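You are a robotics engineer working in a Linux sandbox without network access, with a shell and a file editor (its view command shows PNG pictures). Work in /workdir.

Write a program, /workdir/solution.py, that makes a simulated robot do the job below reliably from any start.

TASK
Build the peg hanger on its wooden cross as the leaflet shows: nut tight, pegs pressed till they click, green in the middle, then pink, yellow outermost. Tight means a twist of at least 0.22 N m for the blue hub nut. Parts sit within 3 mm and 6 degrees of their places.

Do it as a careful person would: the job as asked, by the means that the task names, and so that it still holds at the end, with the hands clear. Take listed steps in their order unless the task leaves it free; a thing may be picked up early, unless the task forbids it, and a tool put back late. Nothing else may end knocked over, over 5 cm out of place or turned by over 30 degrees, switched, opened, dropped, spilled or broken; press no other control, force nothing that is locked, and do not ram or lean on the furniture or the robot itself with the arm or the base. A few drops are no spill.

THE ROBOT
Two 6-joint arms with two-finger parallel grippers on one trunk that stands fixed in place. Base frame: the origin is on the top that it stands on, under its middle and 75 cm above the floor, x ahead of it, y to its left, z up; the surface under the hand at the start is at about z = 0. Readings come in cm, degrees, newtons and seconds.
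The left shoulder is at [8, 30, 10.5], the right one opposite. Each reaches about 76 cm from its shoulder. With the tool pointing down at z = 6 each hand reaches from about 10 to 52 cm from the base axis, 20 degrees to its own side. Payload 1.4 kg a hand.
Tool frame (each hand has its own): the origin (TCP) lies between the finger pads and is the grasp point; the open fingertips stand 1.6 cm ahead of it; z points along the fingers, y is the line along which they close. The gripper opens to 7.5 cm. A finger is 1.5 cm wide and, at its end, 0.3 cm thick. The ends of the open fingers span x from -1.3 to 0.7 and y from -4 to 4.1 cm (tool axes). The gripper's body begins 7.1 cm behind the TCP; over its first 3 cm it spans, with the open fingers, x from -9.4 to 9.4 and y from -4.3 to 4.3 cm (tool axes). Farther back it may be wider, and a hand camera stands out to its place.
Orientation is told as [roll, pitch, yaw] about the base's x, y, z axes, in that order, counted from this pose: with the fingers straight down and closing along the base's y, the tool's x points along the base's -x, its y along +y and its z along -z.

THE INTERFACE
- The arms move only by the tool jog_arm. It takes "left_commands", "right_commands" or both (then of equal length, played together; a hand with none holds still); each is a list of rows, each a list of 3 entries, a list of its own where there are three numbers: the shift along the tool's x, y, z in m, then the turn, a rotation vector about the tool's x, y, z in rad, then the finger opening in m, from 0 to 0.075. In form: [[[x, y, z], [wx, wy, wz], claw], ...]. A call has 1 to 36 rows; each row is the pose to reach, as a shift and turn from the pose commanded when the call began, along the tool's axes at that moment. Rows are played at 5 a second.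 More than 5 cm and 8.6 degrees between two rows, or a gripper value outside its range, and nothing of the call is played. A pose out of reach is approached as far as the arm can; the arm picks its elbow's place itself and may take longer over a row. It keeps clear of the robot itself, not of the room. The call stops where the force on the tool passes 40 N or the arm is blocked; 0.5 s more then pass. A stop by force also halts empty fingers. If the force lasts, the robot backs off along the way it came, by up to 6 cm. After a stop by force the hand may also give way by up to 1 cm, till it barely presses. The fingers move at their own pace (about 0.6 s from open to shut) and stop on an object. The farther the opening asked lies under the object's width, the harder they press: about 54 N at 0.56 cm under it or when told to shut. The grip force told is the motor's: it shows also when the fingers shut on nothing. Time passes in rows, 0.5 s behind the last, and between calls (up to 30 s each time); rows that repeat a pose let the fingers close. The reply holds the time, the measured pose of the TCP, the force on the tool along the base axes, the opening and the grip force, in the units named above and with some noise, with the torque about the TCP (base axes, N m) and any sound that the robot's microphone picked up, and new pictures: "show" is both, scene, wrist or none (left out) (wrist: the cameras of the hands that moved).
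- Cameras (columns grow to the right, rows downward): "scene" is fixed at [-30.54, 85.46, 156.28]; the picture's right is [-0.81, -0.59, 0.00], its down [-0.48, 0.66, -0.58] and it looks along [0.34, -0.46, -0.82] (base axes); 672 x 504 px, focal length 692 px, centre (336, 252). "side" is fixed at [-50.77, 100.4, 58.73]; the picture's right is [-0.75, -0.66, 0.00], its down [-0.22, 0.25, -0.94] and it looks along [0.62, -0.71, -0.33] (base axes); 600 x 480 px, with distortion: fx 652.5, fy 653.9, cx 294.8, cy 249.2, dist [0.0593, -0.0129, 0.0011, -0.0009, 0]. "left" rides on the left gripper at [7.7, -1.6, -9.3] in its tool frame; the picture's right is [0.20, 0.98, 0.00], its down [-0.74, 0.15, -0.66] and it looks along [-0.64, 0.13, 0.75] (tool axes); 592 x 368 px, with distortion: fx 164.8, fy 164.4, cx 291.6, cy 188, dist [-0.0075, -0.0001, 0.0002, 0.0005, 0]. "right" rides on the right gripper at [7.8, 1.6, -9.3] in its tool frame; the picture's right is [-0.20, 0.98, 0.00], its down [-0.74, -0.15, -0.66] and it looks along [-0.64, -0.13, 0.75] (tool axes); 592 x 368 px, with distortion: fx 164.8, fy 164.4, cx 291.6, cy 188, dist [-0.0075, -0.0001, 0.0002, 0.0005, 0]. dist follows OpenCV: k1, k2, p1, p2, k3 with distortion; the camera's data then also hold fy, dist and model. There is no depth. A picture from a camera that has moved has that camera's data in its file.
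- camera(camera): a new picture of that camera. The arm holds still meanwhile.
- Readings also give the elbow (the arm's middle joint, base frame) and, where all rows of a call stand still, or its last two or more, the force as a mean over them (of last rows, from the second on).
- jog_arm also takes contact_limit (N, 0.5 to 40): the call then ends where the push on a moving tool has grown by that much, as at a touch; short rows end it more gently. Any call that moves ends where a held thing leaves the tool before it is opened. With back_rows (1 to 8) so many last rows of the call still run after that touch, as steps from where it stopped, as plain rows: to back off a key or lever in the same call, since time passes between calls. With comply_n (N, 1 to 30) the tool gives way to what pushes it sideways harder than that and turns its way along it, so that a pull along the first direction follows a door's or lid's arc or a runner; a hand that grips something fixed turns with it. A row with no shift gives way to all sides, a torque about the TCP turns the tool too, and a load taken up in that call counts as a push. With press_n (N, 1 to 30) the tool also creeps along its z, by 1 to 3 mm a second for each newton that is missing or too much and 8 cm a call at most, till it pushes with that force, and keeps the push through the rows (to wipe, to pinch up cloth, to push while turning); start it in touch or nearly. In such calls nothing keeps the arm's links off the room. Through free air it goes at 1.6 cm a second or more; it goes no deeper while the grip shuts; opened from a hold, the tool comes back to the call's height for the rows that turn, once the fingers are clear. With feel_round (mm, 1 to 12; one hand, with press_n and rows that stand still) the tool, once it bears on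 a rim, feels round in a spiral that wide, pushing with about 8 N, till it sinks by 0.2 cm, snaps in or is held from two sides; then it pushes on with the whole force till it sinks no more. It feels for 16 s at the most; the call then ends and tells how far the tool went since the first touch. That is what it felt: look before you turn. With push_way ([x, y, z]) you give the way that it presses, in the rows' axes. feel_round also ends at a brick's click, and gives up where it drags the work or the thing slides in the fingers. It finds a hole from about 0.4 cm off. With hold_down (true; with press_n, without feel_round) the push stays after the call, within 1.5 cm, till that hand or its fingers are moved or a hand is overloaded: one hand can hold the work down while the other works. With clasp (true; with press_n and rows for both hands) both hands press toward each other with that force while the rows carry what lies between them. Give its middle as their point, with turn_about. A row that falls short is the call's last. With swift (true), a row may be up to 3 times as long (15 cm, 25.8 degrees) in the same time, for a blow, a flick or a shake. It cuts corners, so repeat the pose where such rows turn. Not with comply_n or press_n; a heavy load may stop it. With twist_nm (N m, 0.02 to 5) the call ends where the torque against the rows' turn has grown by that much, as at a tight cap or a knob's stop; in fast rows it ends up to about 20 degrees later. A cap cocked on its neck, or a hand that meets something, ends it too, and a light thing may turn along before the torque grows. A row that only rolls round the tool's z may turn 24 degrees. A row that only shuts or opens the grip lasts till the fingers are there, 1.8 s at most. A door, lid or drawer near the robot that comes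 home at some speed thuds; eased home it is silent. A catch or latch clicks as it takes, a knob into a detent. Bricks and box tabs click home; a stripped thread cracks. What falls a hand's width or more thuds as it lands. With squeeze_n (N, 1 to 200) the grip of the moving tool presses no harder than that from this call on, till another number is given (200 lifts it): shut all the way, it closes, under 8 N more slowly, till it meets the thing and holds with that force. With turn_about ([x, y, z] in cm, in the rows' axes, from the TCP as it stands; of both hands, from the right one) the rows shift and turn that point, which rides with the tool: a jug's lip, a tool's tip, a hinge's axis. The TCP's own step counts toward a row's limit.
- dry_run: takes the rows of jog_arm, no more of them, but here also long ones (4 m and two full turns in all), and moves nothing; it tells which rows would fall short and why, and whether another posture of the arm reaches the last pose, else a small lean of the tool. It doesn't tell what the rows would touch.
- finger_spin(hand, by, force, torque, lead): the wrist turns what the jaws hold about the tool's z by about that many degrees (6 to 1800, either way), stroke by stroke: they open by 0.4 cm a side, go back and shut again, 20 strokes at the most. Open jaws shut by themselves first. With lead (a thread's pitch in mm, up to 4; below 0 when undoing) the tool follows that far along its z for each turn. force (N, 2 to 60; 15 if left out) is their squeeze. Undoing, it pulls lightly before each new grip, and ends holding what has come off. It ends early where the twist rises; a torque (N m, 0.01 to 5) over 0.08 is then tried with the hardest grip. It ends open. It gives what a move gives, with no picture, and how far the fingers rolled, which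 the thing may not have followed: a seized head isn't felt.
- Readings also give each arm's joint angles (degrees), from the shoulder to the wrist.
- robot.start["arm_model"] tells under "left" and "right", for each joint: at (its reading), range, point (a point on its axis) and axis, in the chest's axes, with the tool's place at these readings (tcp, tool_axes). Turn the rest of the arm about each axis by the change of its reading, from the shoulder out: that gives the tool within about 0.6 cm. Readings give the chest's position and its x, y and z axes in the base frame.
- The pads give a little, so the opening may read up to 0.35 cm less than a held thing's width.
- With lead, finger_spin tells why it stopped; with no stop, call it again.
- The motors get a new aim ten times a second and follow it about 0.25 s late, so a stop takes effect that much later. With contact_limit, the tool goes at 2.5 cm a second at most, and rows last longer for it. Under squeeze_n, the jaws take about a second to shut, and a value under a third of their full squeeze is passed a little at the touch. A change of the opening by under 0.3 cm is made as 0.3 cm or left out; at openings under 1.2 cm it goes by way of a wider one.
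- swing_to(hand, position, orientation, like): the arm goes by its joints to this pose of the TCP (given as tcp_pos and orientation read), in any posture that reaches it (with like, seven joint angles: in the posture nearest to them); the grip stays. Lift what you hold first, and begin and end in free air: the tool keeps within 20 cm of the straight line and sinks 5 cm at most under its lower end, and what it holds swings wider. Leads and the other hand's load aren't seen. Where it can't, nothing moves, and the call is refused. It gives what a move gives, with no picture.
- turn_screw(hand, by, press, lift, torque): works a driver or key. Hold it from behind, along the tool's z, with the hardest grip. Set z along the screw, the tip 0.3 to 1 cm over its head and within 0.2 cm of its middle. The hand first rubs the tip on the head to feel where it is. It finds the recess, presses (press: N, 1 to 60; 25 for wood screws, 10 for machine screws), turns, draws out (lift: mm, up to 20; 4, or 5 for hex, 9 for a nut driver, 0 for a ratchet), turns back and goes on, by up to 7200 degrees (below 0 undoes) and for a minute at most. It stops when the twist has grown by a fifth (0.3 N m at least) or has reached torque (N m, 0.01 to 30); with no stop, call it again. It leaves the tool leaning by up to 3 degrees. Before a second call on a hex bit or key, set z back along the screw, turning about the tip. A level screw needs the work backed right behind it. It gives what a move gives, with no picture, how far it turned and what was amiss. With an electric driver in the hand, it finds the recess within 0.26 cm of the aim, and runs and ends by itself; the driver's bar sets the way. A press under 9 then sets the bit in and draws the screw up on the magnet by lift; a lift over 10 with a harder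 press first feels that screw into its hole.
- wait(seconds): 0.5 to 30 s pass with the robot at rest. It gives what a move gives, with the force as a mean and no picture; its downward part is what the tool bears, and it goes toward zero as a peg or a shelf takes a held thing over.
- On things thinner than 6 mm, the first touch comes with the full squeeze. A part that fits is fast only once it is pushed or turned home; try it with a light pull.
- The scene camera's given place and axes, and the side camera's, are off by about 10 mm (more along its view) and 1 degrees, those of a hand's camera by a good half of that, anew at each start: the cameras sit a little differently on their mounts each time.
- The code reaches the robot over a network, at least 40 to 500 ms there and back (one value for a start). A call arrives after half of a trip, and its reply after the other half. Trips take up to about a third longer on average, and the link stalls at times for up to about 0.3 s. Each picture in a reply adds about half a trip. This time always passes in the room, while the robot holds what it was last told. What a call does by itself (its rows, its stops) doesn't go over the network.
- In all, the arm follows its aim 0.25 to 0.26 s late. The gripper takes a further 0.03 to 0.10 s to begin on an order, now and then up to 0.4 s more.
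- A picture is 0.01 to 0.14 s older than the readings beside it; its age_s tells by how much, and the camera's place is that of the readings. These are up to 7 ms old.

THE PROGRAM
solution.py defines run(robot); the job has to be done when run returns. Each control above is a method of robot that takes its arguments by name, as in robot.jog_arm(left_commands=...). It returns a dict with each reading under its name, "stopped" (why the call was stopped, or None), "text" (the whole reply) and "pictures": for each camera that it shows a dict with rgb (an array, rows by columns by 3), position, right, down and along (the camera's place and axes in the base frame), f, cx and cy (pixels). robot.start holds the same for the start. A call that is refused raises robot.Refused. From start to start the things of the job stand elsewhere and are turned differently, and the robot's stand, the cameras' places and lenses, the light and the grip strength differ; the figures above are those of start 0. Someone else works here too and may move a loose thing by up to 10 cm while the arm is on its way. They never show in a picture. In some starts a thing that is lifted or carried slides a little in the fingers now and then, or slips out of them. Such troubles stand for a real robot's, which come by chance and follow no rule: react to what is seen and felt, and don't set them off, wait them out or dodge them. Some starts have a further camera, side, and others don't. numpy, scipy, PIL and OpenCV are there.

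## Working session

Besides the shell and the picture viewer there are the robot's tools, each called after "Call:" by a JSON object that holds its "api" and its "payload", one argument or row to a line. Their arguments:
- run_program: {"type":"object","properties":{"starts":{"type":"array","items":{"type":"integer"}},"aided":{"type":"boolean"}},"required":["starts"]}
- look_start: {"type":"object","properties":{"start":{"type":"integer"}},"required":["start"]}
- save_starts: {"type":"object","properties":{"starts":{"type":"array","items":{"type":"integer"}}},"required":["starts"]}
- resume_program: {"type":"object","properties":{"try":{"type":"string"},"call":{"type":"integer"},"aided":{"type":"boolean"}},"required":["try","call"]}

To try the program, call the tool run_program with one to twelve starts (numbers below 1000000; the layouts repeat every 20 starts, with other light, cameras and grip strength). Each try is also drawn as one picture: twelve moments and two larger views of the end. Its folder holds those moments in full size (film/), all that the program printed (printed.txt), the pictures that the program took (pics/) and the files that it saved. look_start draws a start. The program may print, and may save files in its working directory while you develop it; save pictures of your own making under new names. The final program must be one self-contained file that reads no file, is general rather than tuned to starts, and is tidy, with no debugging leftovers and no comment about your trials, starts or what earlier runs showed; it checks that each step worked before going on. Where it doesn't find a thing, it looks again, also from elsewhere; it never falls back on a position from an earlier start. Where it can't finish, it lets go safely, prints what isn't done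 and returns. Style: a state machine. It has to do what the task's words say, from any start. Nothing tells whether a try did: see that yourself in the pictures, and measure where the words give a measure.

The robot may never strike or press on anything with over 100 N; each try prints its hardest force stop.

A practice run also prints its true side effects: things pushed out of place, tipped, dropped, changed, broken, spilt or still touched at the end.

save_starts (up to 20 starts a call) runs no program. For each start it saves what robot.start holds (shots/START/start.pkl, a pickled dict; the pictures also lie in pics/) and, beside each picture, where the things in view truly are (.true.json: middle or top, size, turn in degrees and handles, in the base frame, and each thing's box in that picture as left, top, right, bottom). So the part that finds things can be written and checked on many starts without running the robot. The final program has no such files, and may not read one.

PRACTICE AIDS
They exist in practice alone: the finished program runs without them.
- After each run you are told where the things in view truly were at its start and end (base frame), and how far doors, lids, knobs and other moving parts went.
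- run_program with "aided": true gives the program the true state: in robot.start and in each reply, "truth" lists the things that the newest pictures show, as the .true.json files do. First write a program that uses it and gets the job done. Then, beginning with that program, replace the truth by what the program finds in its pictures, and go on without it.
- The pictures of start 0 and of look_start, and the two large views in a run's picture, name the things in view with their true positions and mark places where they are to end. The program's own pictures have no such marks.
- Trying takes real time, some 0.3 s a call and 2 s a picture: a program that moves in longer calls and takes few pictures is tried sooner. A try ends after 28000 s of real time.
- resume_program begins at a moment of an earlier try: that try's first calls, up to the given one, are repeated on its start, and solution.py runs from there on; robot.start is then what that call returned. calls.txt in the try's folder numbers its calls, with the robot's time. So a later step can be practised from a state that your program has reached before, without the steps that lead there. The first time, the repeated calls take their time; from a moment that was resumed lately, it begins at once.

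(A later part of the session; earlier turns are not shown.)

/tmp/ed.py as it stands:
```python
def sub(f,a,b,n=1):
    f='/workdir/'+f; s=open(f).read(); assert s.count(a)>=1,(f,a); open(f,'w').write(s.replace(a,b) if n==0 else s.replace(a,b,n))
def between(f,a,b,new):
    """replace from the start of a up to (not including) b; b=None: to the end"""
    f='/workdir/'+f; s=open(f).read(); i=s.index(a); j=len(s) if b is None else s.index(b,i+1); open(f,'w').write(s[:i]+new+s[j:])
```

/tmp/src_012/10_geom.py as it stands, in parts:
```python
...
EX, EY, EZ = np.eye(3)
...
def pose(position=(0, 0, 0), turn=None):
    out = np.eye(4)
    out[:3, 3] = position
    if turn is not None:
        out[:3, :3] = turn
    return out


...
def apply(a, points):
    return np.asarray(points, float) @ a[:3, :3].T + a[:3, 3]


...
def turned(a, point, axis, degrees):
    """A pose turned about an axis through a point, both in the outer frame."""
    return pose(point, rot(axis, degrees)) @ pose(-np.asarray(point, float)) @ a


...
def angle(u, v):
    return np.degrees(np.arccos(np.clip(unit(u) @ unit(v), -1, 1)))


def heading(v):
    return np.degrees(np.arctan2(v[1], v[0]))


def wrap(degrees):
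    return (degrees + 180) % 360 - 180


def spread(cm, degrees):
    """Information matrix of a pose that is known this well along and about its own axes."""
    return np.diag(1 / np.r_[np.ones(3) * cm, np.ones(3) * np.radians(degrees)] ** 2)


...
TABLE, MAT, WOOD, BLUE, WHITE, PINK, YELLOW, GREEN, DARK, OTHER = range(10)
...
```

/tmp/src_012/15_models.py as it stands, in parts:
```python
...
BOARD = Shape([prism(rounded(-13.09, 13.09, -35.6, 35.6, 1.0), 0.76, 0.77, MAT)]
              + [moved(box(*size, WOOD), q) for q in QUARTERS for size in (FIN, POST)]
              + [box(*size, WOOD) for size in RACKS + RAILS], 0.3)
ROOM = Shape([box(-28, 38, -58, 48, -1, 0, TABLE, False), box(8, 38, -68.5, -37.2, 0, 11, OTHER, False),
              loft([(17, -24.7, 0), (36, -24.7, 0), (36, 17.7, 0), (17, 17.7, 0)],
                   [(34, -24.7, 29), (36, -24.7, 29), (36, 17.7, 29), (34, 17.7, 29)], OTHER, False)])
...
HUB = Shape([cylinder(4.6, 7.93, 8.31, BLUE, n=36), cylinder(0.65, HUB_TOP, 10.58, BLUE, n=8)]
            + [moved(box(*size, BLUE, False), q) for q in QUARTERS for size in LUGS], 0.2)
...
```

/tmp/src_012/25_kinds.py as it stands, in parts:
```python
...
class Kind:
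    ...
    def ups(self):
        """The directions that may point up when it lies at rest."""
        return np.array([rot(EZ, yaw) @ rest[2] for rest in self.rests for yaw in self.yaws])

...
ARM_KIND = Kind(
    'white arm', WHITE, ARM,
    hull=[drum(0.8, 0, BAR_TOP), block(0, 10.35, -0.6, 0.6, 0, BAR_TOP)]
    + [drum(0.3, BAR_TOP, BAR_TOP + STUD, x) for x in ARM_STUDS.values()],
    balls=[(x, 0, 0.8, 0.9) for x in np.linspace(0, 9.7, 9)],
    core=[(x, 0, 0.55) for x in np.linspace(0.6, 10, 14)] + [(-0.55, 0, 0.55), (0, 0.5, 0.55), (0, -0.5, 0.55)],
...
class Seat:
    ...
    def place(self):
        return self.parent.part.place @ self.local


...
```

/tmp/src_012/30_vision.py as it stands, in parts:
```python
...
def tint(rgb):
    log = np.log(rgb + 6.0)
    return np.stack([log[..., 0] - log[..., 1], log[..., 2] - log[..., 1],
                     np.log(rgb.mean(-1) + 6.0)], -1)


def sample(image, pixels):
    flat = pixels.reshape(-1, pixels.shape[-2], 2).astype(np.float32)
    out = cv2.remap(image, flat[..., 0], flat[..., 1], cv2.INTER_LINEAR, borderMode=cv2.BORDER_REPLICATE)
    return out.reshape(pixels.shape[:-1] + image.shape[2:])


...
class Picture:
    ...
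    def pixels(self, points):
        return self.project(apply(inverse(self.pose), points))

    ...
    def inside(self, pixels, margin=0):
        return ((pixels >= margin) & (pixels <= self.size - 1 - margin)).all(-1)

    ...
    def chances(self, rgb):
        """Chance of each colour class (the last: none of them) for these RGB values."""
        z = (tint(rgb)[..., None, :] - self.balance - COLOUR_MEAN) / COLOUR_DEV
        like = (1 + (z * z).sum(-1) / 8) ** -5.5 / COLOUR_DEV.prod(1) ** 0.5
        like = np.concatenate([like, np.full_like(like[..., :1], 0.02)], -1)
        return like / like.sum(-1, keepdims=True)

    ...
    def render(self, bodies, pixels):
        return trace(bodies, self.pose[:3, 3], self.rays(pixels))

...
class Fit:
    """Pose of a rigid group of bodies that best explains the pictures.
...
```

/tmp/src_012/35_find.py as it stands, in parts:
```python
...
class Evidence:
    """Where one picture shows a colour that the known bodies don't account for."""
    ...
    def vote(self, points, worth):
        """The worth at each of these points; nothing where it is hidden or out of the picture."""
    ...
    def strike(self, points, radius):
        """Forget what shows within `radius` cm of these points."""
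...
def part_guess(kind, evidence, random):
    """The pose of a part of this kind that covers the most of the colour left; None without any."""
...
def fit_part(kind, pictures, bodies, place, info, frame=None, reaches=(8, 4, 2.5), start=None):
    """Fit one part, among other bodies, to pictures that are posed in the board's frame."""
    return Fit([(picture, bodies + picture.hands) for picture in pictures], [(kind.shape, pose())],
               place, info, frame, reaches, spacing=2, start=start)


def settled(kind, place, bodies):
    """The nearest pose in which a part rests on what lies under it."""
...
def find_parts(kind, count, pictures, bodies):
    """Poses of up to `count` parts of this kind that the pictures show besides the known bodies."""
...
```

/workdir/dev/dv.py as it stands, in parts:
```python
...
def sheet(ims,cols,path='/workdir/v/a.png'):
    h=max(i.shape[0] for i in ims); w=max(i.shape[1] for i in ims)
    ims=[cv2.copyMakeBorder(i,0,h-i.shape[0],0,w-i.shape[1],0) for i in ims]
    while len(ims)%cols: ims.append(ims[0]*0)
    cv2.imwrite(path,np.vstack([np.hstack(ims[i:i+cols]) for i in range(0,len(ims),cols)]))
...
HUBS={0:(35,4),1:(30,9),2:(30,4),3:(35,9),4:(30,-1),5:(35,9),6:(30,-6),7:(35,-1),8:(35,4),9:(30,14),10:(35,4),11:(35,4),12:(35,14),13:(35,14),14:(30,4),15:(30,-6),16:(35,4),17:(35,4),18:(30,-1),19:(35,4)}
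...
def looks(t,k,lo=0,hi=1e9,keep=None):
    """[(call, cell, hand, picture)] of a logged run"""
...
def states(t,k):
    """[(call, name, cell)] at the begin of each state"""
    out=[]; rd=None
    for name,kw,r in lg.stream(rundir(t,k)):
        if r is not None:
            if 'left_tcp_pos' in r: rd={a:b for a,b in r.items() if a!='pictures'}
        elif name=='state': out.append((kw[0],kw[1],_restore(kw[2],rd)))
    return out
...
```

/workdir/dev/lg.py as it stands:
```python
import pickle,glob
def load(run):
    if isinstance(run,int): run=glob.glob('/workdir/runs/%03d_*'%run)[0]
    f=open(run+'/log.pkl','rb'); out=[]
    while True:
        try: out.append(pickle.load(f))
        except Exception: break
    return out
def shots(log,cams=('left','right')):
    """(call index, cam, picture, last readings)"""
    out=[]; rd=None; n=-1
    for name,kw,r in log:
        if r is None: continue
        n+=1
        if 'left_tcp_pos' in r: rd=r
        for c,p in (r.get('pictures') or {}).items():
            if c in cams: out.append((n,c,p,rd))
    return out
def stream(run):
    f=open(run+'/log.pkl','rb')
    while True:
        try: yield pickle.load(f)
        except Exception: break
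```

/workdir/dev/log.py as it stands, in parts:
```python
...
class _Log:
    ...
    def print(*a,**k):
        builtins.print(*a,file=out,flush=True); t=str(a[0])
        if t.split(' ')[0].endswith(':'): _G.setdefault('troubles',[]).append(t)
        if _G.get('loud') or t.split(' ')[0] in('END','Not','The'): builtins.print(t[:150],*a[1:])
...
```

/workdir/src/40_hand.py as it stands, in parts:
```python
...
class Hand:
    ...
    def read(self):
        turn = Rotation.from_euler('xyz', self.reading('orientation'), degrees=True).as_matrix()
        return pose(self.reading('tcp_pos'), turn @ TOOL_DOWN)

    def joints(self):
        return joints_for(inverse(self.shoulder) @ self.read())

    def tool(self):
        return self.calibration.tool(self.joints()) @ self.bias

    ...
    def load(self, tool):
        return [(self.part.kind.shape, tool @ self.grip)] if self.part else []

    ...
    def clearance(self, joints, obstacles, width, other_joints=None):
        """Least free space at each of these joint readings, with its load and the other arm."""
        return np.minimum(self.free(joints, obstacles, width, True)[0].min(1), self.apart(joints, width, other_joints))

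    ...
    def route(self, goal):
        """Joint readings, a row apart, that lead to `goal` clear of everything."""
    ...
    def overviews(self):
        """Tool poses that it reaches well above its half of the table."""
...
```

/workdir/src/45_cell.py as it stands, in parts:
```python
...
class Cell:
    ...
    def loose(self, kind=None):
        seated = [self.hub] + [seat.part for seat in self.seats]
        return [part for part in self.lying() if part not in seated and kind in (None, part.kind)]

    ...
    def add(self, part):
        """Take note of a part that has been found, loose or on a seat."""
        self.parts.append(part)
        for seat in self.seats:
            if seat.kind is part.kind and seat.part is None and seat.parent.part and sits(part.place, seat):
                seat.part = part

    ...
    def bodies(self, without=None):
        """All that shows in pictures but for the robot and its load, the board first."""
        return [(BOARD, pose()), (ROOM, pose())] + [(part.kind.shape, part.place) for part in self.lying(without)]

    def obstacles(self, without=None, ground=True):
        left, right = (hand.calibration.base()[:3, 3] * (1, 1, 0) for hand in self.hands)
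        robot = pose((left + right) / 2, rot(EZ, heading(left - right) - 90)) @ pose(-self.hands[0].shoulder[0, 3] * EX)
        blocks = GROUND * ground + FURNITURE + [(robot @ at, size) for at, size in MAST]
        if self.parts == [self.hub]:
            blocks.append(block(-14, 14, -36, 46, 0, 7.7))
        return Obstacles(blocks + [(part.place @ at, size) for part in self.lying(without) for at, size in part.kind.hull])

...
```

```bash
cd /workdir && export OMP_NUM_THREADS=1 && ls runs | tr '\n' ' '; cat > dev/t38.py <<'EOF'
"""all likeness hypotheses of the arms in surveys and hovers, with their misses"""
exec(open('/workdir/dev/dv.py').read())
t,k=map(int,sys.argv[1:3]); S=states(t,k); hub=np.array([*HUBS[k%20],0]); out=[]; kind=ARM_KIND
_m=Fit._misses; ACC=[]
def rec(*a):
    r=_m(*a); ACC.append(r); return r
Fit._misses=staticmethod(rec)
def hyps(pics,B,place,truths):
    T=min(truths,key=lambda x:np.linalg.norm(x['centre']-hub-apply(place,(4.75,0,1)))); H=[]
    def fit(start,rests,reaches,i):
        start=settled(kind,start,B) if rests else start
        f=fit_part(kind,pics,B,start,spread((0.5,0.5,0.05),(1,1,6)) if rests else spread(0.5,6),pose(apply(start,kind.middle)),reaches)
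        H.append(dict(i=i,rests=rests,place=f.place,start=start,miss=[a[0] for a in ACC[-len(pics):]],weight=[a[2] for a in ACC[-len(pics):]],
            err=np.r_[apply(f.place,(4.75,0,1))-(T['centre']-hub),wrap(heading(f.place[:,0])-T['yaw']),angle(f.place[:3,2],EZ)-T['tilt']])); ACC.clear(); return f
    for i,like in enumerate(kind.likes):
        f=fit(place@like,0,(5,2.5),i)
        if f.support>.4: fit(f.place,1,(4,2),i)
        if i==0: fit(place,2,(4,2),i)
    return dict(run=(t,k),H=H,T=T,place=place)
n1=[s[0] for s in S if s[1]=='choose'][0]; n0=[s[0] for s in S if s[1]=='survey'][0]
fe=[s[0] for s in S if s[1]=='fetch']
L=looks(t,k,0,200,keep=lambda n:n0<n<=n1 or any(0<n-m<=2 for m in fe))
sv=[l for l in L if n0<l[0]<=n1][:8]; pics=[l[3] for l in sv if l[3].located]
truths=list({tuple(x['centre']):x for l in sv for x in l[1].truth if 'arm' in x['name'] and 'size' in x}.values())
_bl=best_likeness
def best_likeness(kind,pictures,bodies,place,trust=0):
    f=_bl(kind,pictures,bodies,place); ACC.clear(); r=hyps(pictures,bodies,place,truths); r['type']='survey'; r['n']=n1; out.append(r); return f
find_parts(kind,4,pics,[(BOARD,pose()),(ROOM,pose()),(HUB,pose())])
done=set()
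for n,cell,h,p in L:
    m=max([x for x in fe if x<n],default=None)
    if n<=n1 or m in done or not cell.loose(kind) or h.part or not p.located: continue
    part=min(cell.loose(),key=lambda q:np.linalg.norm(apply(q.place,q.kind.middle)-h.tool()[:3,3]))
    T=[x for x in cell.truth if 'arm' in x['name'] and 'size' in x]
    if part.kind is not kind or np.linalg.norm(apply(part.place,kind.middle)-h.tool()[:3,3])>9 or not T: continue
    done.add(m); r=hyps([p],cell.bodies(part),part.place,T); r['type']='hover'; r['n']=n; out.append(r)
pickle.dump(out,open('/tmp/h_%d_%d.pkl'%(t,k),'wb'))
EOF
(ls runs | grep -E "^0(09|1[012])_" | sed 's/^0*//; s/_start/ /' | SRC=/tmp/src_012 xargs -P 2 -L1 python dev/t38.py > /tmp/t38.out 2>&1 &) ; sleep 200; ls /tmp/h_*; cat /tmp/t38.out | tail
```

```text
002_start0 003_start0 004_start0 005_start0 006_start0 007_start0 008_start0 008_start7 008_start9 009_start1 009_start13 009_start15 009_start2 009_start3 009_start4 009_start5 009_start6 010_start0 010_start12 010_start13 010_start4 010_start6 010_start7 011_start0 011_start13 011_start6 011_start9 012_start21 012_start24 012_start26 012_start27 012_start29 012_start31 012_start34 012_start35 012_start36 012_start38 /tmp/h_10_0.pkl
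/tmp/h_10_12.pkl
/tmp/h_10_13.pkl
/tmp/h_10_4.pkl
/tmp/h_10_6.pkl
/tmp/h_10_7.pkl
/tmp/h_11_0.pkl
/tmp/h_11_13.pkl
/tmp/h_11_6.pkl
/tmp/h_11_9.pkl
/tmp/h_12_21.pkl
/tmp/h_12_24.pkl
/tmp/h_12_26.pkl
/tmp/h_12_27.pkl
/tmp/h_12_29.pkl
Traceback (most recent call last):
  File "/workdir/dev/t38.py", line 20, in <module>
    n1=[s[0] for s in S if s[1]=='choose'][0]; n0=[s[0] for s in S if s[1]=='survey'][0]
       ~~~~~~~~~~~~~~~~~~~~~~~~~~~~~~~~~~~^^^
IndexError: list index out of range
Traceback (most recent call last):
  File "/workdir/dev/t38.py", line 20, in <module>
    n1=[s[0] for s in S if s[1]=='choose'][0]; n0=[s[0] for s in S if s[1]=='survey'][0]
       ~~~~~~~~~~~~~~~~~~~~~~~~~~~~~~~~~~~^^^
IndexError: list index out of range
```

```bash
cd /workdir && export OMP_NUM_THREADS=1 && cat > dev/t39.py <<'EOF'
exec(open('/workdir/dev/dv.py').read())
L=looks(12,38,87,94); pics=[l[3] for l in L if l[3].located]; cell=L[-1][1]; hub=np.array([*HUBS[18],0]); kind=ARM_KIND; B=cell.bodies()
T=[x for l in L for x in l[1].truth if 'arm' in x['name'] and 'size' in x and np.linalg.norm((x['centre']-hub)[:2]-(-6.6,11.7))<5][0]; print(T['centre']-hub,T['yaw'],T['tilt'])
evidence=[Evidence(p,B+p.hands,kind.colour) for p in pics]; random=np.random.default_rng(1)
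for _ in range(5):
    g=part_guess(kind,evidence,random); f=best_likeness(kind,pics,B,g); core=apply(f.place,kind.core)[None]; votes=np.array([e.vote(core,e.worth).mean() for e in evidence])
    print(apply(g,(4.75,0,1)),'->',apply(f.place,(4.75,0,1)),'y%.0f t%.0f'%(heading(f.place[:,0]),angle(f.place[:3,2],EZ)),'sup %.2f/%d'%(f.support,f.count),votes)
    for e in evidence: e.strike(apply(g,kind.core),0.5)
c=T['centre']-hub; ims=[]
for p,e in zip(pics,evidence):
    px=p.pixels(c).astype(int); 
    if p.inside(px):
        sl=np.s_[max(px[1]-50,0):px[1]+50,max(px[0]-50,0):px[0]+50]
        ims.append(cv2.resize(np.vstack([p.rgb[sl][::-1,::-1,::-1],np.dstack([e.worth[sl][::-1,::-1]*127+128]*3)]).clip(0,255).astype(np.uint8),None,fx=2.4,fy=2.4))
sheet(ims,8)
EOF
python dev/t39.py
```

```text
[-6.6 11.7  1.4] 29.0 90
[-7.89 11.19  1.67] -> [-6.89 11.6   1.51] y30 t90 sup 0.53/110 [ 0.   -0.11 -0.2   0.  ]
[16.33  9.84  1.23] -> [16.51  9.44  1.52] y18 t90 sup 0.00/5 [0. 0. 0. 0.]
[-6.97  7.99  0.65] -> [-6.57  8.23  0.48] y105 t89 sup 0.31/16 [ 0.    0.   -0.03  0.  ]
[-7.68  6.74  0.78] -> [-7.39  6.69  0.29] y-93 t176 sup 0.36/14 [ 0.    0.   -0.16  0.  ]
[ 0.27 12.73 -0.01] -> [ 1.02 13.07  0.74] y136 t39 sup 0.32/22 [ 0.    0.   -0.05  0.  ]
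```

View /workdir/v/a.png

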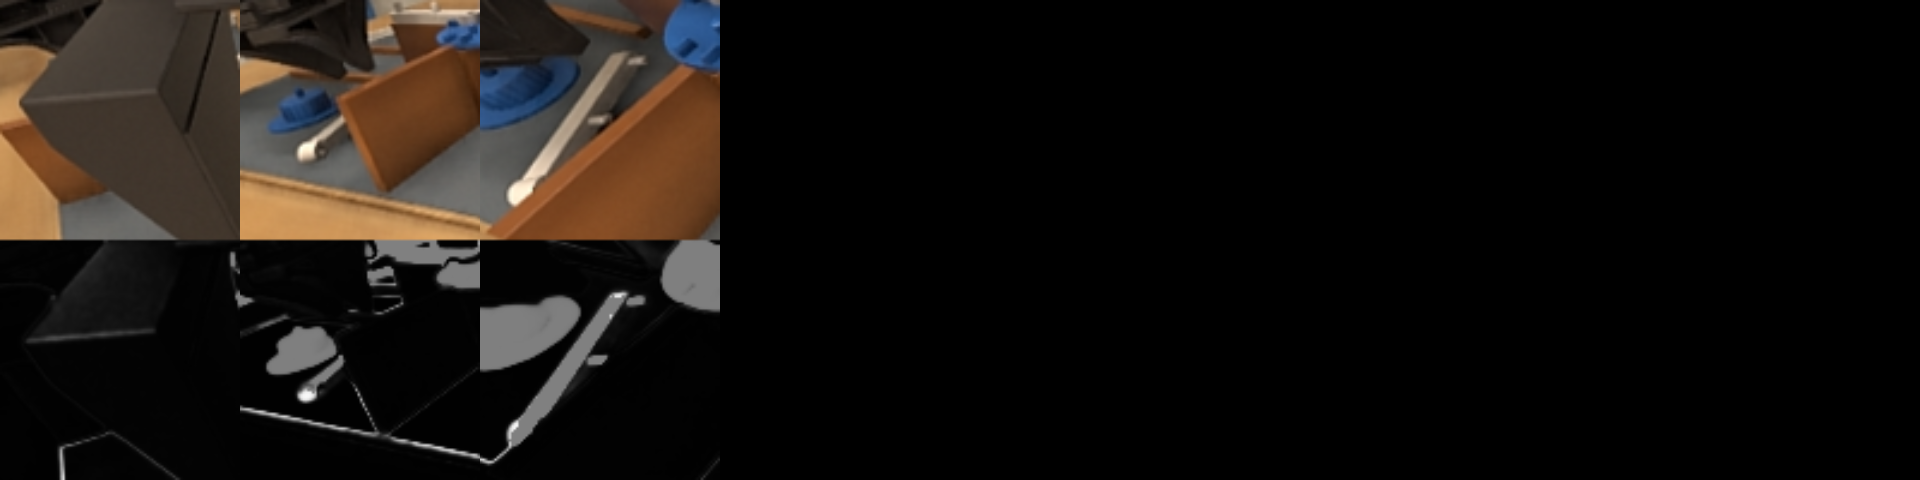

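```bash
cd /workdir && export OMP_NUM_THREADS=1 && cat > dev/t40.py <<'EOF'
exec(open('/workdir/dev/dv.py').read())
L=looks(12,38,87,109); c=np.array([-6.6,11.7,1.4]); ims=[]
for n,cell,h,p in L:
    px=p.pixels(c); B=cell.bodies()+p.hands
    if p.inside(px):
        d,col,own=p.render(B,px[None]); print(n,h.side,p.located,p.pose[:3,3],'depth %.1f of %.1f'%(d[0],np.linalg.norm(c-p.pose[:3,3])),col,own-len(cell.bodies()),'bal',p.balance,tint(sample(p.rgb,px[None]))[0]-p.balance,p.chances(sample(p.rgb,px[None]))[0])
EOF
python dev/t40.py; ls /tmp/h_* | wc -l
```

```text
87 right True [ -1.47 -38.03  24.16] depth 8.0 of 54.9 [8] [0] bal [ 0.06 -0.05  0.22] [ 0.1  -0.12  3.88] [0.   0.   0.   0.   0.01 0.   0.   0.   0.99 0.  ]
88 right True [-26.72 -29.35  19.32] depth 34.5 of 49.1 [2] [-16] bal [ 0.1  -0.08  0.25] [ 0.44 -0.61  4.06] [0.   0.   0.98 0.   0.   0.   0.01 0.   0.   0.  ]
89 right True [-11.39 -21.78  23.95] depth 41.8 of 40.6 [1] [-16] bal [ 0.06 -0.06  0.25] [ 0.05 -0.07  4.49] [0.   0.04 0.   0.   0.82 0.   0.   0.   0.14 0.  ]
96 right True [-23.61  -7.61  27.7 ] depth 37.7 of 36.8 [1] [-16] bal [ 0.06 -0.05  0.2 ] [ 0.08 -0.1   4.35] [0.   0.01 0.   0.   0.37 0.   0.   0.   0.61 0.  ]
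100 right True [-18.47 -40.2   22.9 ] depth 44.0 of 57.4 [2] [-16] bal [ 0.06 -0.06  0.33] [ 0.45 -0.57  4.14] [0.   0.   0.99 0.   0.   0.   0.01 0.   0.   0.  ]
102 right True [  6.73 -17.04  26.67] depth 9.0 of 40.5 [8] [0] bal [ 0.06 -0.05  0.31] [ 0.09 -0.14  3.63] [0.   0.   0.   0.   0.   0.   0.   0.   0.99 0.  ]
16
```

```bash
cd /workdir && export OMP_NUM_THREADS=1 && cat > dev/t40.py <<'EOF'
exec(open('/workdir/dev/dv.py').read())
L=looks(12,38,86,109); c=np.array([-6.6,11.7,1.4]); ims=[]
for n,cell,h,p in L:
    print(n,h.side,p.located,p.pose[:3,3],[apply(q.place,(4.75,0,1)).round(1) for q in cell.loose(ARM_KIND)],p.pixels(c).round(0))
    if n in(89,96):
        B=cell.bodies()+p.hands; px=np.stack(np.meshgrid(np.arange(0,592.,2),np.arange(0,368.,2)),-1); d,col,own=p.render(B,px.reshape(-1,2))
        m=np.isin(col,(WHITE,DARK,OTHER)).reshape(px.shape[:2]); im=p.rgb[::-1,::-1,::-1].clip(0,255).astype(np.uint8).copy(); m=cv2.resize(m.astype(np.uint8),(592,368))[::-1,::-1]>0; im[m,2]=200; ims.append(im)
sheet(ims,2)
EOF
python dev/t40.py; ls /tmp/h_* | wc -l; ps aux | grep t38 | wc -l
```

```text
87 right True [ -1.47 -38.03  24.16] [array([ 9. , 37.3,  1.7])] [407. 242.]
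88 right True [-26.72 -29.35  19.32] [array([ 9. , 37.3,  1.7])] [437. 143.]
89 right True [-11.39 -21.78  23.95] [array([ 9. , 37.3,  1.7])] [493. 155.]
90 right True [-4.27 -8.84 27.59] [array([ 9. , 37.3,  1.7])] [ 359. -451.]
95 right True [  4.72 -18.7   23.8 ] [array([ 8.9, 37.2,  1.7])] [-1844195. -6105821.]
96 right True [-23.61  -7.61  27.7 ] [array([ 8.9, 37.2,  1.7])] [376. 118.]
100 right True [-18.47 -40.2   22.9 ] [array([ 8.9, 37.2,  1.8])] [498. 259.]
101 right True [-20.29 -23.16  20.38] [array([ 8.9, 37.2,  1.8])] [ 721. -257.]
102 right True [  6.73 -17.04  26.67] [array([ 8.9, 37.2,  1.8])] [360. 201.]
105 right True [ -0.42 -47.53  22.96] [array([ 8.9, 37.3,  1.7])] [601. 264.]
106 right True [  4.31 -30.64  23.88] [array([ 8.9, 37.3,  1.7])] [-3363850. -7205364.]
18
4
```

View /workdir/v/a.png

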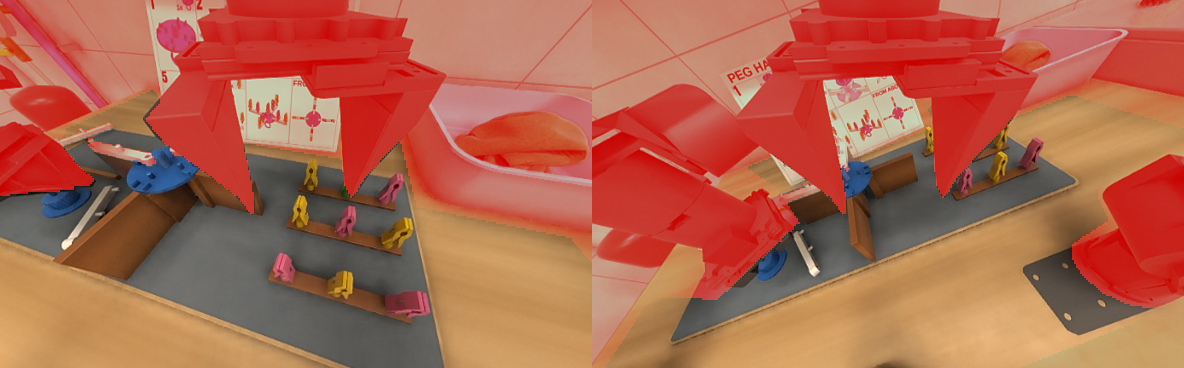

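```bash
cd /workdir && export OMP_NUM_THREADS=1 && cat > /tmp/e2.py <<'EOF'
exec(open('/workdir/dev/ed.py').read())
H='src/40_hand.py'
between(H,"            need = np.minimum(np.minimum(ends[0]","                best = margin","""            wanted, least = (np.minimum(np.minimum(ends[0] + slope * way, ends[1] + slope * (way[-1] - way)) - 0.2, most)
                             for slope, most in ((0.1, 2.5), (0.03, 1.3)))
            free = self.clearance(path, obstacles, width)
            margin = (free - wanted).min()
            if (free > least - 0.15).all() and (best is None or margin > best[0]):
""")
EOF
python /tmp/e2.py; cat > dev/t41.py <<'EOF'
exec(open('/workdir/dev/dv.py').read())
import time
c=[s[2] for s in states(12,38) if s[0]==86 and s[1]=='survey'][0]; h=c.hands[0]; h.bias=np.eye(4)
print(h.joints(),h.clearance(h.joints()[None],c.obstacles(),2))
for T in h.overviews[::60]:
    t0=time.process_time()
    try: r=len(h.route(h.calibration.joints(T)))
    except NoWay as e: r=str(e)
    print(T[:3,3],r,'%.1fs'%(time.process_time()-t0))
EOF
python dev/t41.py; ls /tmp/h_* | wc -l
```

```text
[-52.26  -6.86 125.55  56.32   0.56  96.32] [2.59]
[-16.   8.  19.] 5 0.1s
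[-16.  44.  15.] 21 0.1s
[-10.  26.  15.] 20 0.1s
[-10.  44.  20.] 42 0.6s
[-4. 20. 20.] 31 0.3s
[-4. 38. 15.] 39 0.5s
[ 2. 14. 19.] 34 0.5s
[ 2. 26. 20.] 34 0.3s
[ 2. 44. 15.] 40 0.5s
[ 8. 20. 20.] 35 0.5s
[ 8. 38. 20.] 17 0.4s
19
```

```bash
cd /workdir && export OMP_NUM_THREADS=1 && sleep 45; ps aux | grep t38 | wc -l; cat > dev/t42.py <<'EOF'
import pickle,glob,numpy as np,itertools
np.set_printoptions(precision=2,suppress=True,linewidth=170)
R=[r for f in sorted(glob.glob('/tmp/h_*.pkl')) for r in pickle.load(open(f,'rb'))]
def ok(h): e=h['err']; return np.linalg.norm(e[:3])<.45 and abs(e[3])<6 and abs(e[4])<12
R=[r for r in R if any(np.linalg.norm(h['err'][:3])<2 for h in r['H'])]
for r in R:
    for h in r['H']: h['m']=np.concatenate(h['miss']); h['w']=np.concatenate(h['weight'])>.1; h['ok']=ok(h)
print({t:(sum(r['type']==t for r in R),sum(r['type']==t and any(h['ok'] for h in r['H']) for r in R)) for t in('survey','hover')})
def run(merit,show=False):
    out={}
    for t in('survey','hover'):
        B=[(r,max(r['H'],key=lambda h:merit(h,t))) for r in R if r['type']==t]; E=np.array([np.linalg.norm(h['err'][:3]) for r,h in B if h['ok']])
        out[t]=(sum(not h['ok'] for r,h in B),np.percentile(E,[50,90]).round(2).tolist())
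        if show:
            for r,h in B:
                if not h['ok']: print('   ',t,r['run'],r['n'],'T',r['T']['tilt'],h['i'],h['rests'],h['err'],'%.2f'%merit(h,t),len(h['m']),[(g['i'],g['rests'],round(merit(g,t),2),len(g['m'])) for g in r['H'] if g['ok']])
    return out
def old(h,t):
    if h['rests']==2: return -99
    return ((h['w']*np.exp(-(h['m']/.5)**2)-.3).sum()+10)*(1+.15*h['rests']+.25*(t=='hover' and h['i']==0)+.2*min(h['place'][2,2],0))
if __name__=='__main__':
    print('old',run(old,True))
    for s,b,tr,up in itertools.product((.5,.8,1.2,1.8),(.03,.08,.15),(0.04,.1),(.03,.08)):
        print(s,b,tr,up,run(lambda h,t:(h['w']*np.exp(-(h['m']/s)**2)).sum()/(len(h['m'])+15)+b*(h['rests']>0)+tr*(t=='hover' and h['i']==0)+up*min(h['place'][2,2],0)))
EOF
python dev/t42.py
```

```text
1
{'survey': (80, 79), 'hover': (94, 91)}
    survey (10, 7) 17 T 12 5 1 [   0.04    0.03    0.12 -179.72    0.28] 79.93 445 [(0, 1, np.float64(19.01), 457), (2, 1, np.float64(43.24), 451)]
    survey (11, 9) 12 T 0 2 1 [  0.05   0.07   0.04 179.19   0.62] 63.97 416 [(5, 1, np.float64(17.33), 411)]
    survey (12, 29) 11 T 7 0 1 [  0.05   0.39  -0.3  179.4   84.63] 88.37 282 [(5, 0, np.float64(81.83), 254), (5, 1, np.float64(69.91), 259)]
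    survey (12, 34) 11 T 8 3 0 [-0.05 -0.23  0.05  0.4  15.76] 84.57 334 []
    survey (12, 38) 11 T 10 1 1 [ 0.33  0.35 -0.15 -0.57 69.82] 78.97 355 [(0, 0, np.float64(54.29), 330)]
    hover (12, 24) 170 T 90 0 0 [ 0.73  0.44  0.05 -0.33  6.  ] 108.91 187 [(1, 1, np.float64(79.64), 180), (3, 0, np.float64(95.49), 179), (3, 1, np.float64(75.39), 181)]
    hover (12, 27) 12 T 0 0 0 [ 0.41  0.14 -0.32 -0.42  3.93] 68.16 110 [(0, 1, np.float64(35.02), 114), (0, 2, -99, 117)]
    hover (12, 27) 57 T 0 0 0 [ 0.39  0.15 -0.28 -0.28  4.31] 57.11 105 [(0, 1, np.float64(52.78), 111), (0, 2, -99, 115)]
    hover (12, 29) 76 T 0 0 1 [  0.    -0.43  -0.28 179.9   90.61] 70.71 140 [(6, 0, np.float64(69.36), 117), (6, 1, np.float64(61.49), 124)]
    hover (12, 34) 53 T 8 0 0 [-0.61 -0.3   0.92  2.27  1.96] 61.48 113 []
    hover (12, 34) 54 T 8 0 0 [-0.33 -0.16  0.65  1.45 -6.37] 83.37 124 []
    hover (12, 35) 133 T 90 3 0 [ -0.16  -0.1    0.08   0.85 -13.76] 40.56 72 [(2, 1, np.float64(25.67), 64), (3, 1, np.float64(32.18), 64)]
    hover (12, 38) 55 T 10 7 0 [-0.1   0.09  0.07 -1.09 14.61] 79.56 116 [(7, 1, np.float64(66.35), 121)]
    hover (12, 38) 57 T 10 0 0 [-0.51 -0.4   1.2  -3.88 16.96] 63.13 130 [(0, 2, -99, 132)]
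    hover (12, 38) 58 T 10 0 0 [-0.49 -0.54  1.41 -4.68 18.04] 72.64 109 []
old {'survey': (5, [0.09, 0.15]), 'hover': (10, [0.1, 0.24])}
0.5 0.03 0.04 0.03 {'survey': (5, [0.09, 0.15]), 'hover': (8, [0.11, 0.23])}
0.5 0.03 0.04 0.08 {'survey': (4, [0.09, 0.15]), 'hover': (7, [0.11, 0.24])}
0.5 0.03 0.1 0.03 {'survey': (5, [0.09, 0.15]), 'hover': (8, [0.11, 0.24])}
0.5 0.03 0.1 0.08 {'survey': (4, [0.09, 0.15]), 'hover': (8, [0.11, 0.24])}
0.5 0.08 0.04 0.03 {'survey': (7, [0.09, 0.15]), 'hover': (6, [0.09, 0.23])}
0.5 0.08 0.04 0.08 {'survey': (5, [0.09, 0.15]), 'hover': (6, [0.09, 0.23])}
0.5 0.08 0.1 0.03 {'survey': (7, [0.09, 0.15]), 'hover': (7, [0.09, 0.23])}
0.5 0.08 0.1 0.08 {'survey': (5, [0.09, 0.15]), 'hover': (7, [0.09, 0.23])}
0.5 0.15 0.04 0.03 {'survey': (11, [0.09, 0.14]), 'hover': (6, [0.09, 0.22])}
0.5 0.15 0.04 0.08 {'survey': (9, [0.09, 0.14]), 'hover': (6, [0.09, 0.22])}
0.5 0.15 0.1 0.03 {'survey': (11, [0.09, 0.14]), 'hover': (8, [0.09, 0.22])}
0.5 0.15 0.1 0.08 {'survey': (9, [0.09, 0.14]), 'hover': (8, [0.09, 0.22])}
0.8 0.03 0.04 0.03 {'survey': (4, [0.09, 0.15]), 'hover': (7, [0.1, 0.23])}
0.8 0.03 0.04 0.08 {'survey': (4, [0.09, 0.15]), 'hover': (7, [0.1, 0.23])}
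0.8 0.03 0.1 0.03 {'survey': (4, [0.09, 0.15]), 'hover': (8, [0.1, 0.23])}
0.8 0.03 0.1 0.08 {'survey': (4, [0.09, 0.15]), 'hover': (7, [0.1, 0.23])}
0.8 0.08 0.04 0.03 {'survey': (5, [0.09, 0.15]), 'hover': (6, [0.09, 0.22])}
0.8 0.08 0.04 0.08 {'survey': (5, [0.09, 0.15]), 'hover': (6, [0.09, 0.22])}
0.8 0.08 0.1 0.03 {'survey': (5, [0.09, 0.15]), 'hover': (7, [0.09, 0.22])}
0.8 0.08 0.1 0.08 {'survey': (5, [0.09, 0.15]), 'hover': (6, [0.09, 0.22])}
0.8 0.15 0.04 0.03 {'survey': (9, [0.09, 0.14]), 'hover': (3, [0.09, 0.22])}
0.8 0.15 0.04 0.08 {'survey': (9, [0.09, 0.14]), 'hover': (3, [0.09, 0.22])}
0.8 0.15 0.1 0.03 {'survey': (9, [0.09, 0.14]), 'hover': (4, [0.09, 0.22])}
0.8 0.15 0.1 0.08 {'survey': (9, [0.09, 0.14]), 'hover': (4, [0.09, 0.22])}
1.2 0.03 0.04 0.03 {'survey': (4, [0.09, 0.15]), 'hover': (7, [0.09, 0.22])}
1.2 0.03 0.04 0.08 {'survey': (4, [0.09, 0.15]), 'hover': (7, [0.09, 0.22])}
1.2 0.03 0.1 0.03 {'survey': (4, [0.09, 0.15]), 'hover': (7, [0.09, 0.22])}
1.2 0.03 0.1 0.08 {'survey': (4, [0.09, 0.15]), 'hover': (7, [0.09, 0.22])}
1.2 0.08 0.04 0.03 {'survey': (4, [0.09, 0.15]), 'hover': (5, [0.09, 0.22])}
1.2 0.08 0.04 0.08 {'survey': (4, [0.09, 0.15]), 'hover': (5, [0.09, 0.22])}
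1.2 0.08 0.1 0.03 {'survey': (4, [0.09, 0.15]), 'hover': (5, [0.09, 0.22])}
1.2 0.08 0.1 0.08 {'survey': (4, [0.09, 0.15]), 'hover': (5, [0.09, 0.22])}
1.2 0.15 0.04 0.03 {'survey': (8, [0.09, 0.14]), 'hover': (3, [0.09, 0.21])}
1.2 0.15 0.04 0.08 {'survey': (8, [0.09, 0.14]), 'hover': (3, [0.09, 0.21])}
1.2 0.15 0.1 0.03 {'survey': (8, [0.09, 0.14]), 'hover': (4, [0.09, 0.21])}
1.2 0.15 0.1 0.08 {'survey': (8, [0.09, 0.14]), 'hover': (4, [0.09, 0.21])}
1.8 0.03 0.04 0.03 {'survey': (2, [0.09, 0.15]), 'hover': (6, [0.09, 0.23])}
1.8 0.03 0.04 0.08 {'survey': (2, [0.09, 0.15]), 'hover': (6, [0.09, 0.23])}
1.8 0.03 0.1 0.03 {'survey': (2, [0.09, 0.15]), 'hover': (6, [0.09, 0.23])}
1.8 0.03 0.1 0.08 {'survey': (2, [0.09, 0.15]), 'hover': (6, [0.09, 0.23])}
1.8 0.08 0.04 0.03 {'survey': (2, [0.09, 0.15]), 'hover': (4, [0.09, 0.22])}
1.8 0.08 0.04 0.08 {'survey': (2, [0.09, 0.15]), 'hover': (4, [0.09, 0.22])}
1.8 0.08 0.1 0.03 {'survey': (2, [0.09, 0.15]), 'hover': (4, [0.09, 0.22])}
1.8 0.08 0.1 0.08 {'survey': (2, [0.09, 0.15]), 'hover': (4, [0.09, 0.22])}
1.8 0.15 0.04 0.03 {'survey': (6, [0.09, 0.14]), 'hover': (3, [0.09, 0.22])}
1.8 0.15 0.04 0.08 {'survey': (6, [0.09, 0.14]), 'hover': (3, [0.09, 0.22])}
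1.8 0.15 0.1 0.03 {'survey': (6, [0.09, 0.14]), 'hover': (4, [0.09, 0.22])}
1.8 0.15 0.1 0.08 {'survey': (6, [0.09, 0.14]), 'hover': (4, [0.09, 0.22])}
```

```bash
cd /workdir && export OMP_NUM_THREADS=1 && python - <<'EOF'
s=open('dev/t38.py').read()
a=s.index("    def fit(start"); b=s.index("    return dict(run=")
s=s[:a]+'''    def fit(start,rests,reaches,i,info):
        f=fit_part(kind,pics,B,start,info,pose(apply(start,kind.middle)),reaches)
        H.append(dict(i=i,rests=rests,place=f.place,start=start,miss=[a[0] for a in ACC[-len(pics):]],weight=[a[2] for a in ACC[-len(pics):]],
            err=np.r_[apply(f.place,(4.75,0,1))-(T['centre']-hub),wrap(heading(f.place[:,0])-T['yaw']),angle(f.place[:3,2],EZ)-T['tilt']])); ACC.clear(); return f
    def levelled(p):
        return max((turned(p,apply(p,kind.middle),p[:3,0],a) for a in sorted(range(-45,46,3),key=abs)),key=lambda q:round((kind.ups@q[2,:3]).max(),6))
    for i,like in enumerate(kind.likes):
        f=fit(levelled(place@like),0,(5,2.5),i,spread(0.5,6) if len(pics)>1 else spread((.5,.5,.05),(1,1,6)))
        if f.support>.5: fit(settled(kind,f.place,B),1,(4,2),i,spread((.5,.5,.05),(1,1,6)))
'''+s[b:]
s=s.replace("/tmp/h_","/tmp/i_").replace("f=_bl(kind,pictures,bodies,place); ACC.clear(); r=hyps(pictures,bodies,place,truths); r['type']='survey'; r['n']=n1; out.append(r); return f",
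 "f=_bl(kind,pictures,bodies,place); ACC.clear(); r=hyps(pictures,bodies,place,truths); r['type']='survey'; r['n']=n1; out.append(r); return f")
open('dev/t43.py','w').write(s)
EOF
ls runs | grep -E "^0(1[012])_" | sed 's/^0*//; s/_start/ /' | SRC=/tmp/src_012 timeout 570 xargs -P 2 -L1 python dev/t43.py 2>&1 | tail -5; ls /tmp/i_* | wc -l
```

```text
20
```

```bash
cd /workdir && export OMP_NUM_THREADS=1 && sed "s#/tmp/h_#/tmp/i_#" dev/t42.py | sed '/^if __name__/,$d' > dev/t44.py && cat >> dev/t44.py <<'EOF'
def M(s,b,tr,up,c=15): return lambda h,t:float((h['w']*np.exp(-(h['m']/s)**2)).sum()/(len(h['m'])+c)+b*(h['rests']>0)+tr*(t=='hover' and h['i']==0)+up*min(h['place'][2,2],0))
for s,b in itertools.product((.8,1.2,1.8,3),(-9,0,.03,.07)): print(s,b,[run(M(s,b,tr,.05)) for tr in(0.03,)])
print(run(M(1.8,-9,.03,.05),True)); print(run(M(1.8,.03,.03,.05),True))
EOF
python dev/t44.py
```

```text
{'survey': (80, 80), 'hover': (94, 89)}
0.8 -9 [{'survey': (4, [0.11, 0.17]), 'hover': (7, [0.12, 0.21])}]
0.8 0 [{'survey': (2, [0.11, 0.17]), 'hover': (6, [0.1, 0.21])}]
0.8 0.03 [{'survey': (2, [0.09, 0.16]), 'hover': (6, [0.09, 0.2])}]
0.8 0.07 [{'survey': (2, [0.09, 0.16]), 'hover': (6, [0.09, 0.2])}]
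1.2 -9 [{'survey': (4, [0.11, 0.17]), 'hover': (7, [0.12, 0.21])}]
1.2 0 [{'survey': (2, [0.1, 0.17]), 'hover': (6, [0.11, 0.21])}]
1.2 0.03 [{'survey': (2, [0.09, 0.16]), 'hover': (6, [0.09, 0.2])}]
1.2 0.07 [{'survey': (1, [0.09, 0.16]), 'hover': (6, [0.09, 0.2])}]
1.8 -9 [{'survey': (4, [0.11, 0.17]), 'hover': (5, [0.12, 0.22])}]
1.8 0 [{'survey': (4, [0.1, 0.17]), 'hover': (6, [0.1, 0.2])}]
1.8 0.03 [{'survey': (1, [0.09, 0.16]), 'hover': (6, [0.09, 0.2])}]
1.8 0.07 [{'survey': (1, [0.09, 0.16]), 'hover': (6, [0.09, 0.2])}]
3 -9 [{'survey': (5, [0.11, 0.17]), 'hover': (5, [0.12, 0.22])}]
3 0 [{'survey': (4, [0.1, 0.17]), 'hover': (6, [0.11, 0.2])}]
3 0.03 [{'survey': (0, [0.09, 0.16]), 'hover': (6, [0.09, 0.2])}]
3 0.07 [{'survey': (3, [0.09, 0.15]), 'hover': (6, [0.09, 0.2])}]
    survey (11, 9) 12 T 0 1 0 [  0.11   0.37  -0.31 179.56 120.23] 0.73 443 [(5, 0, 0.66, 421), (5, 1, -8.3, 415)]
    survey (11, 9) 12 T 0 0 0 [ 0.06 -0.02  0.54  0.49  5.93] 0.74 318 [(0, 1, -8.26, 320)]
    survey (12, 29) 11 T 0 3 0 [  0.01  -0.37  -0.36  -0.67 141.38] 0.76 337 [(0, 0, 0.7, 342), (0, 1, -8.32, 343)]
    survey (12, 29) 11 T 0 7 0 [  0.05   0.39  -0.28   2.64 132.42] 0.70 197 [(4, 0, 0.64, 219), (4, 1, -8.32, 207)]
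    hover (12, 24) 123 T 90 1 0 [ -0.1    0.4    0.57   0.12 -89.09] 0.71 101 []
    hover (12, 34) 54 T 8 0 0 [-0.46 -0.16  0.91  1.34 -5.97] 0.84 131 []
    hover (12, 34) 55 T 8 0 0 [-0.31 -0.07  0.65  0.94 -6.6 ] 0.86 122 []
    hover (12, 38) 58 T 10 3 0 [ -0.03  -0.31   0.44  -4.22 129.77] 0.64 112 []
    hover (12, 38) 70 T 81 6 0 [ -0.14  -0.26   0.62 175.56   6.82] 0.55 140 []
{'survey': (4, [0.11, 0.17]), 'hover': (5, [0.12, 0.22])}
    survey (12, 29) 11 T 0 3 0 [  0.01  -0.37  -0.36  -0.67 141.38] 0.76 337 [(0, 0, 0.7, 342), (0, 1, 0.71, 343)]
    hover (12, 24) 123 T 90 1 1 [  0.1    0.5    0.36  -0.19 -88.75] 0.78 97 []
    hover (12, 34) 54 T 8 0 0 [-0.46 -0.16  0.91  1.34 -5.97] 0.84 131 []
    hover (12, 34) 55 T 8 0 0 [-0.31 -0.07  0.65  0.94 -6.6 ] 0.86 122 []
    hover (12, 38) 57 T 10 0 1 [-0.09 -0.06 -0.32  2.01 31.95] 0.90 130 [(0, 0, 0.84, 132)]
    hover (12, 38) 58 T 10 3 0 [ -0.03  -0.31   0.44  -4.22 129.77] 0.64 112 []
    hover (12, 38) 70 T 81 2 1 [-0.72 -0.57 -0.08  0.02 17.74] 0.68 153 []
{'survey': (1, [0.09, 0.16]), 'hover': (6, [0.09, 0.2])}
```

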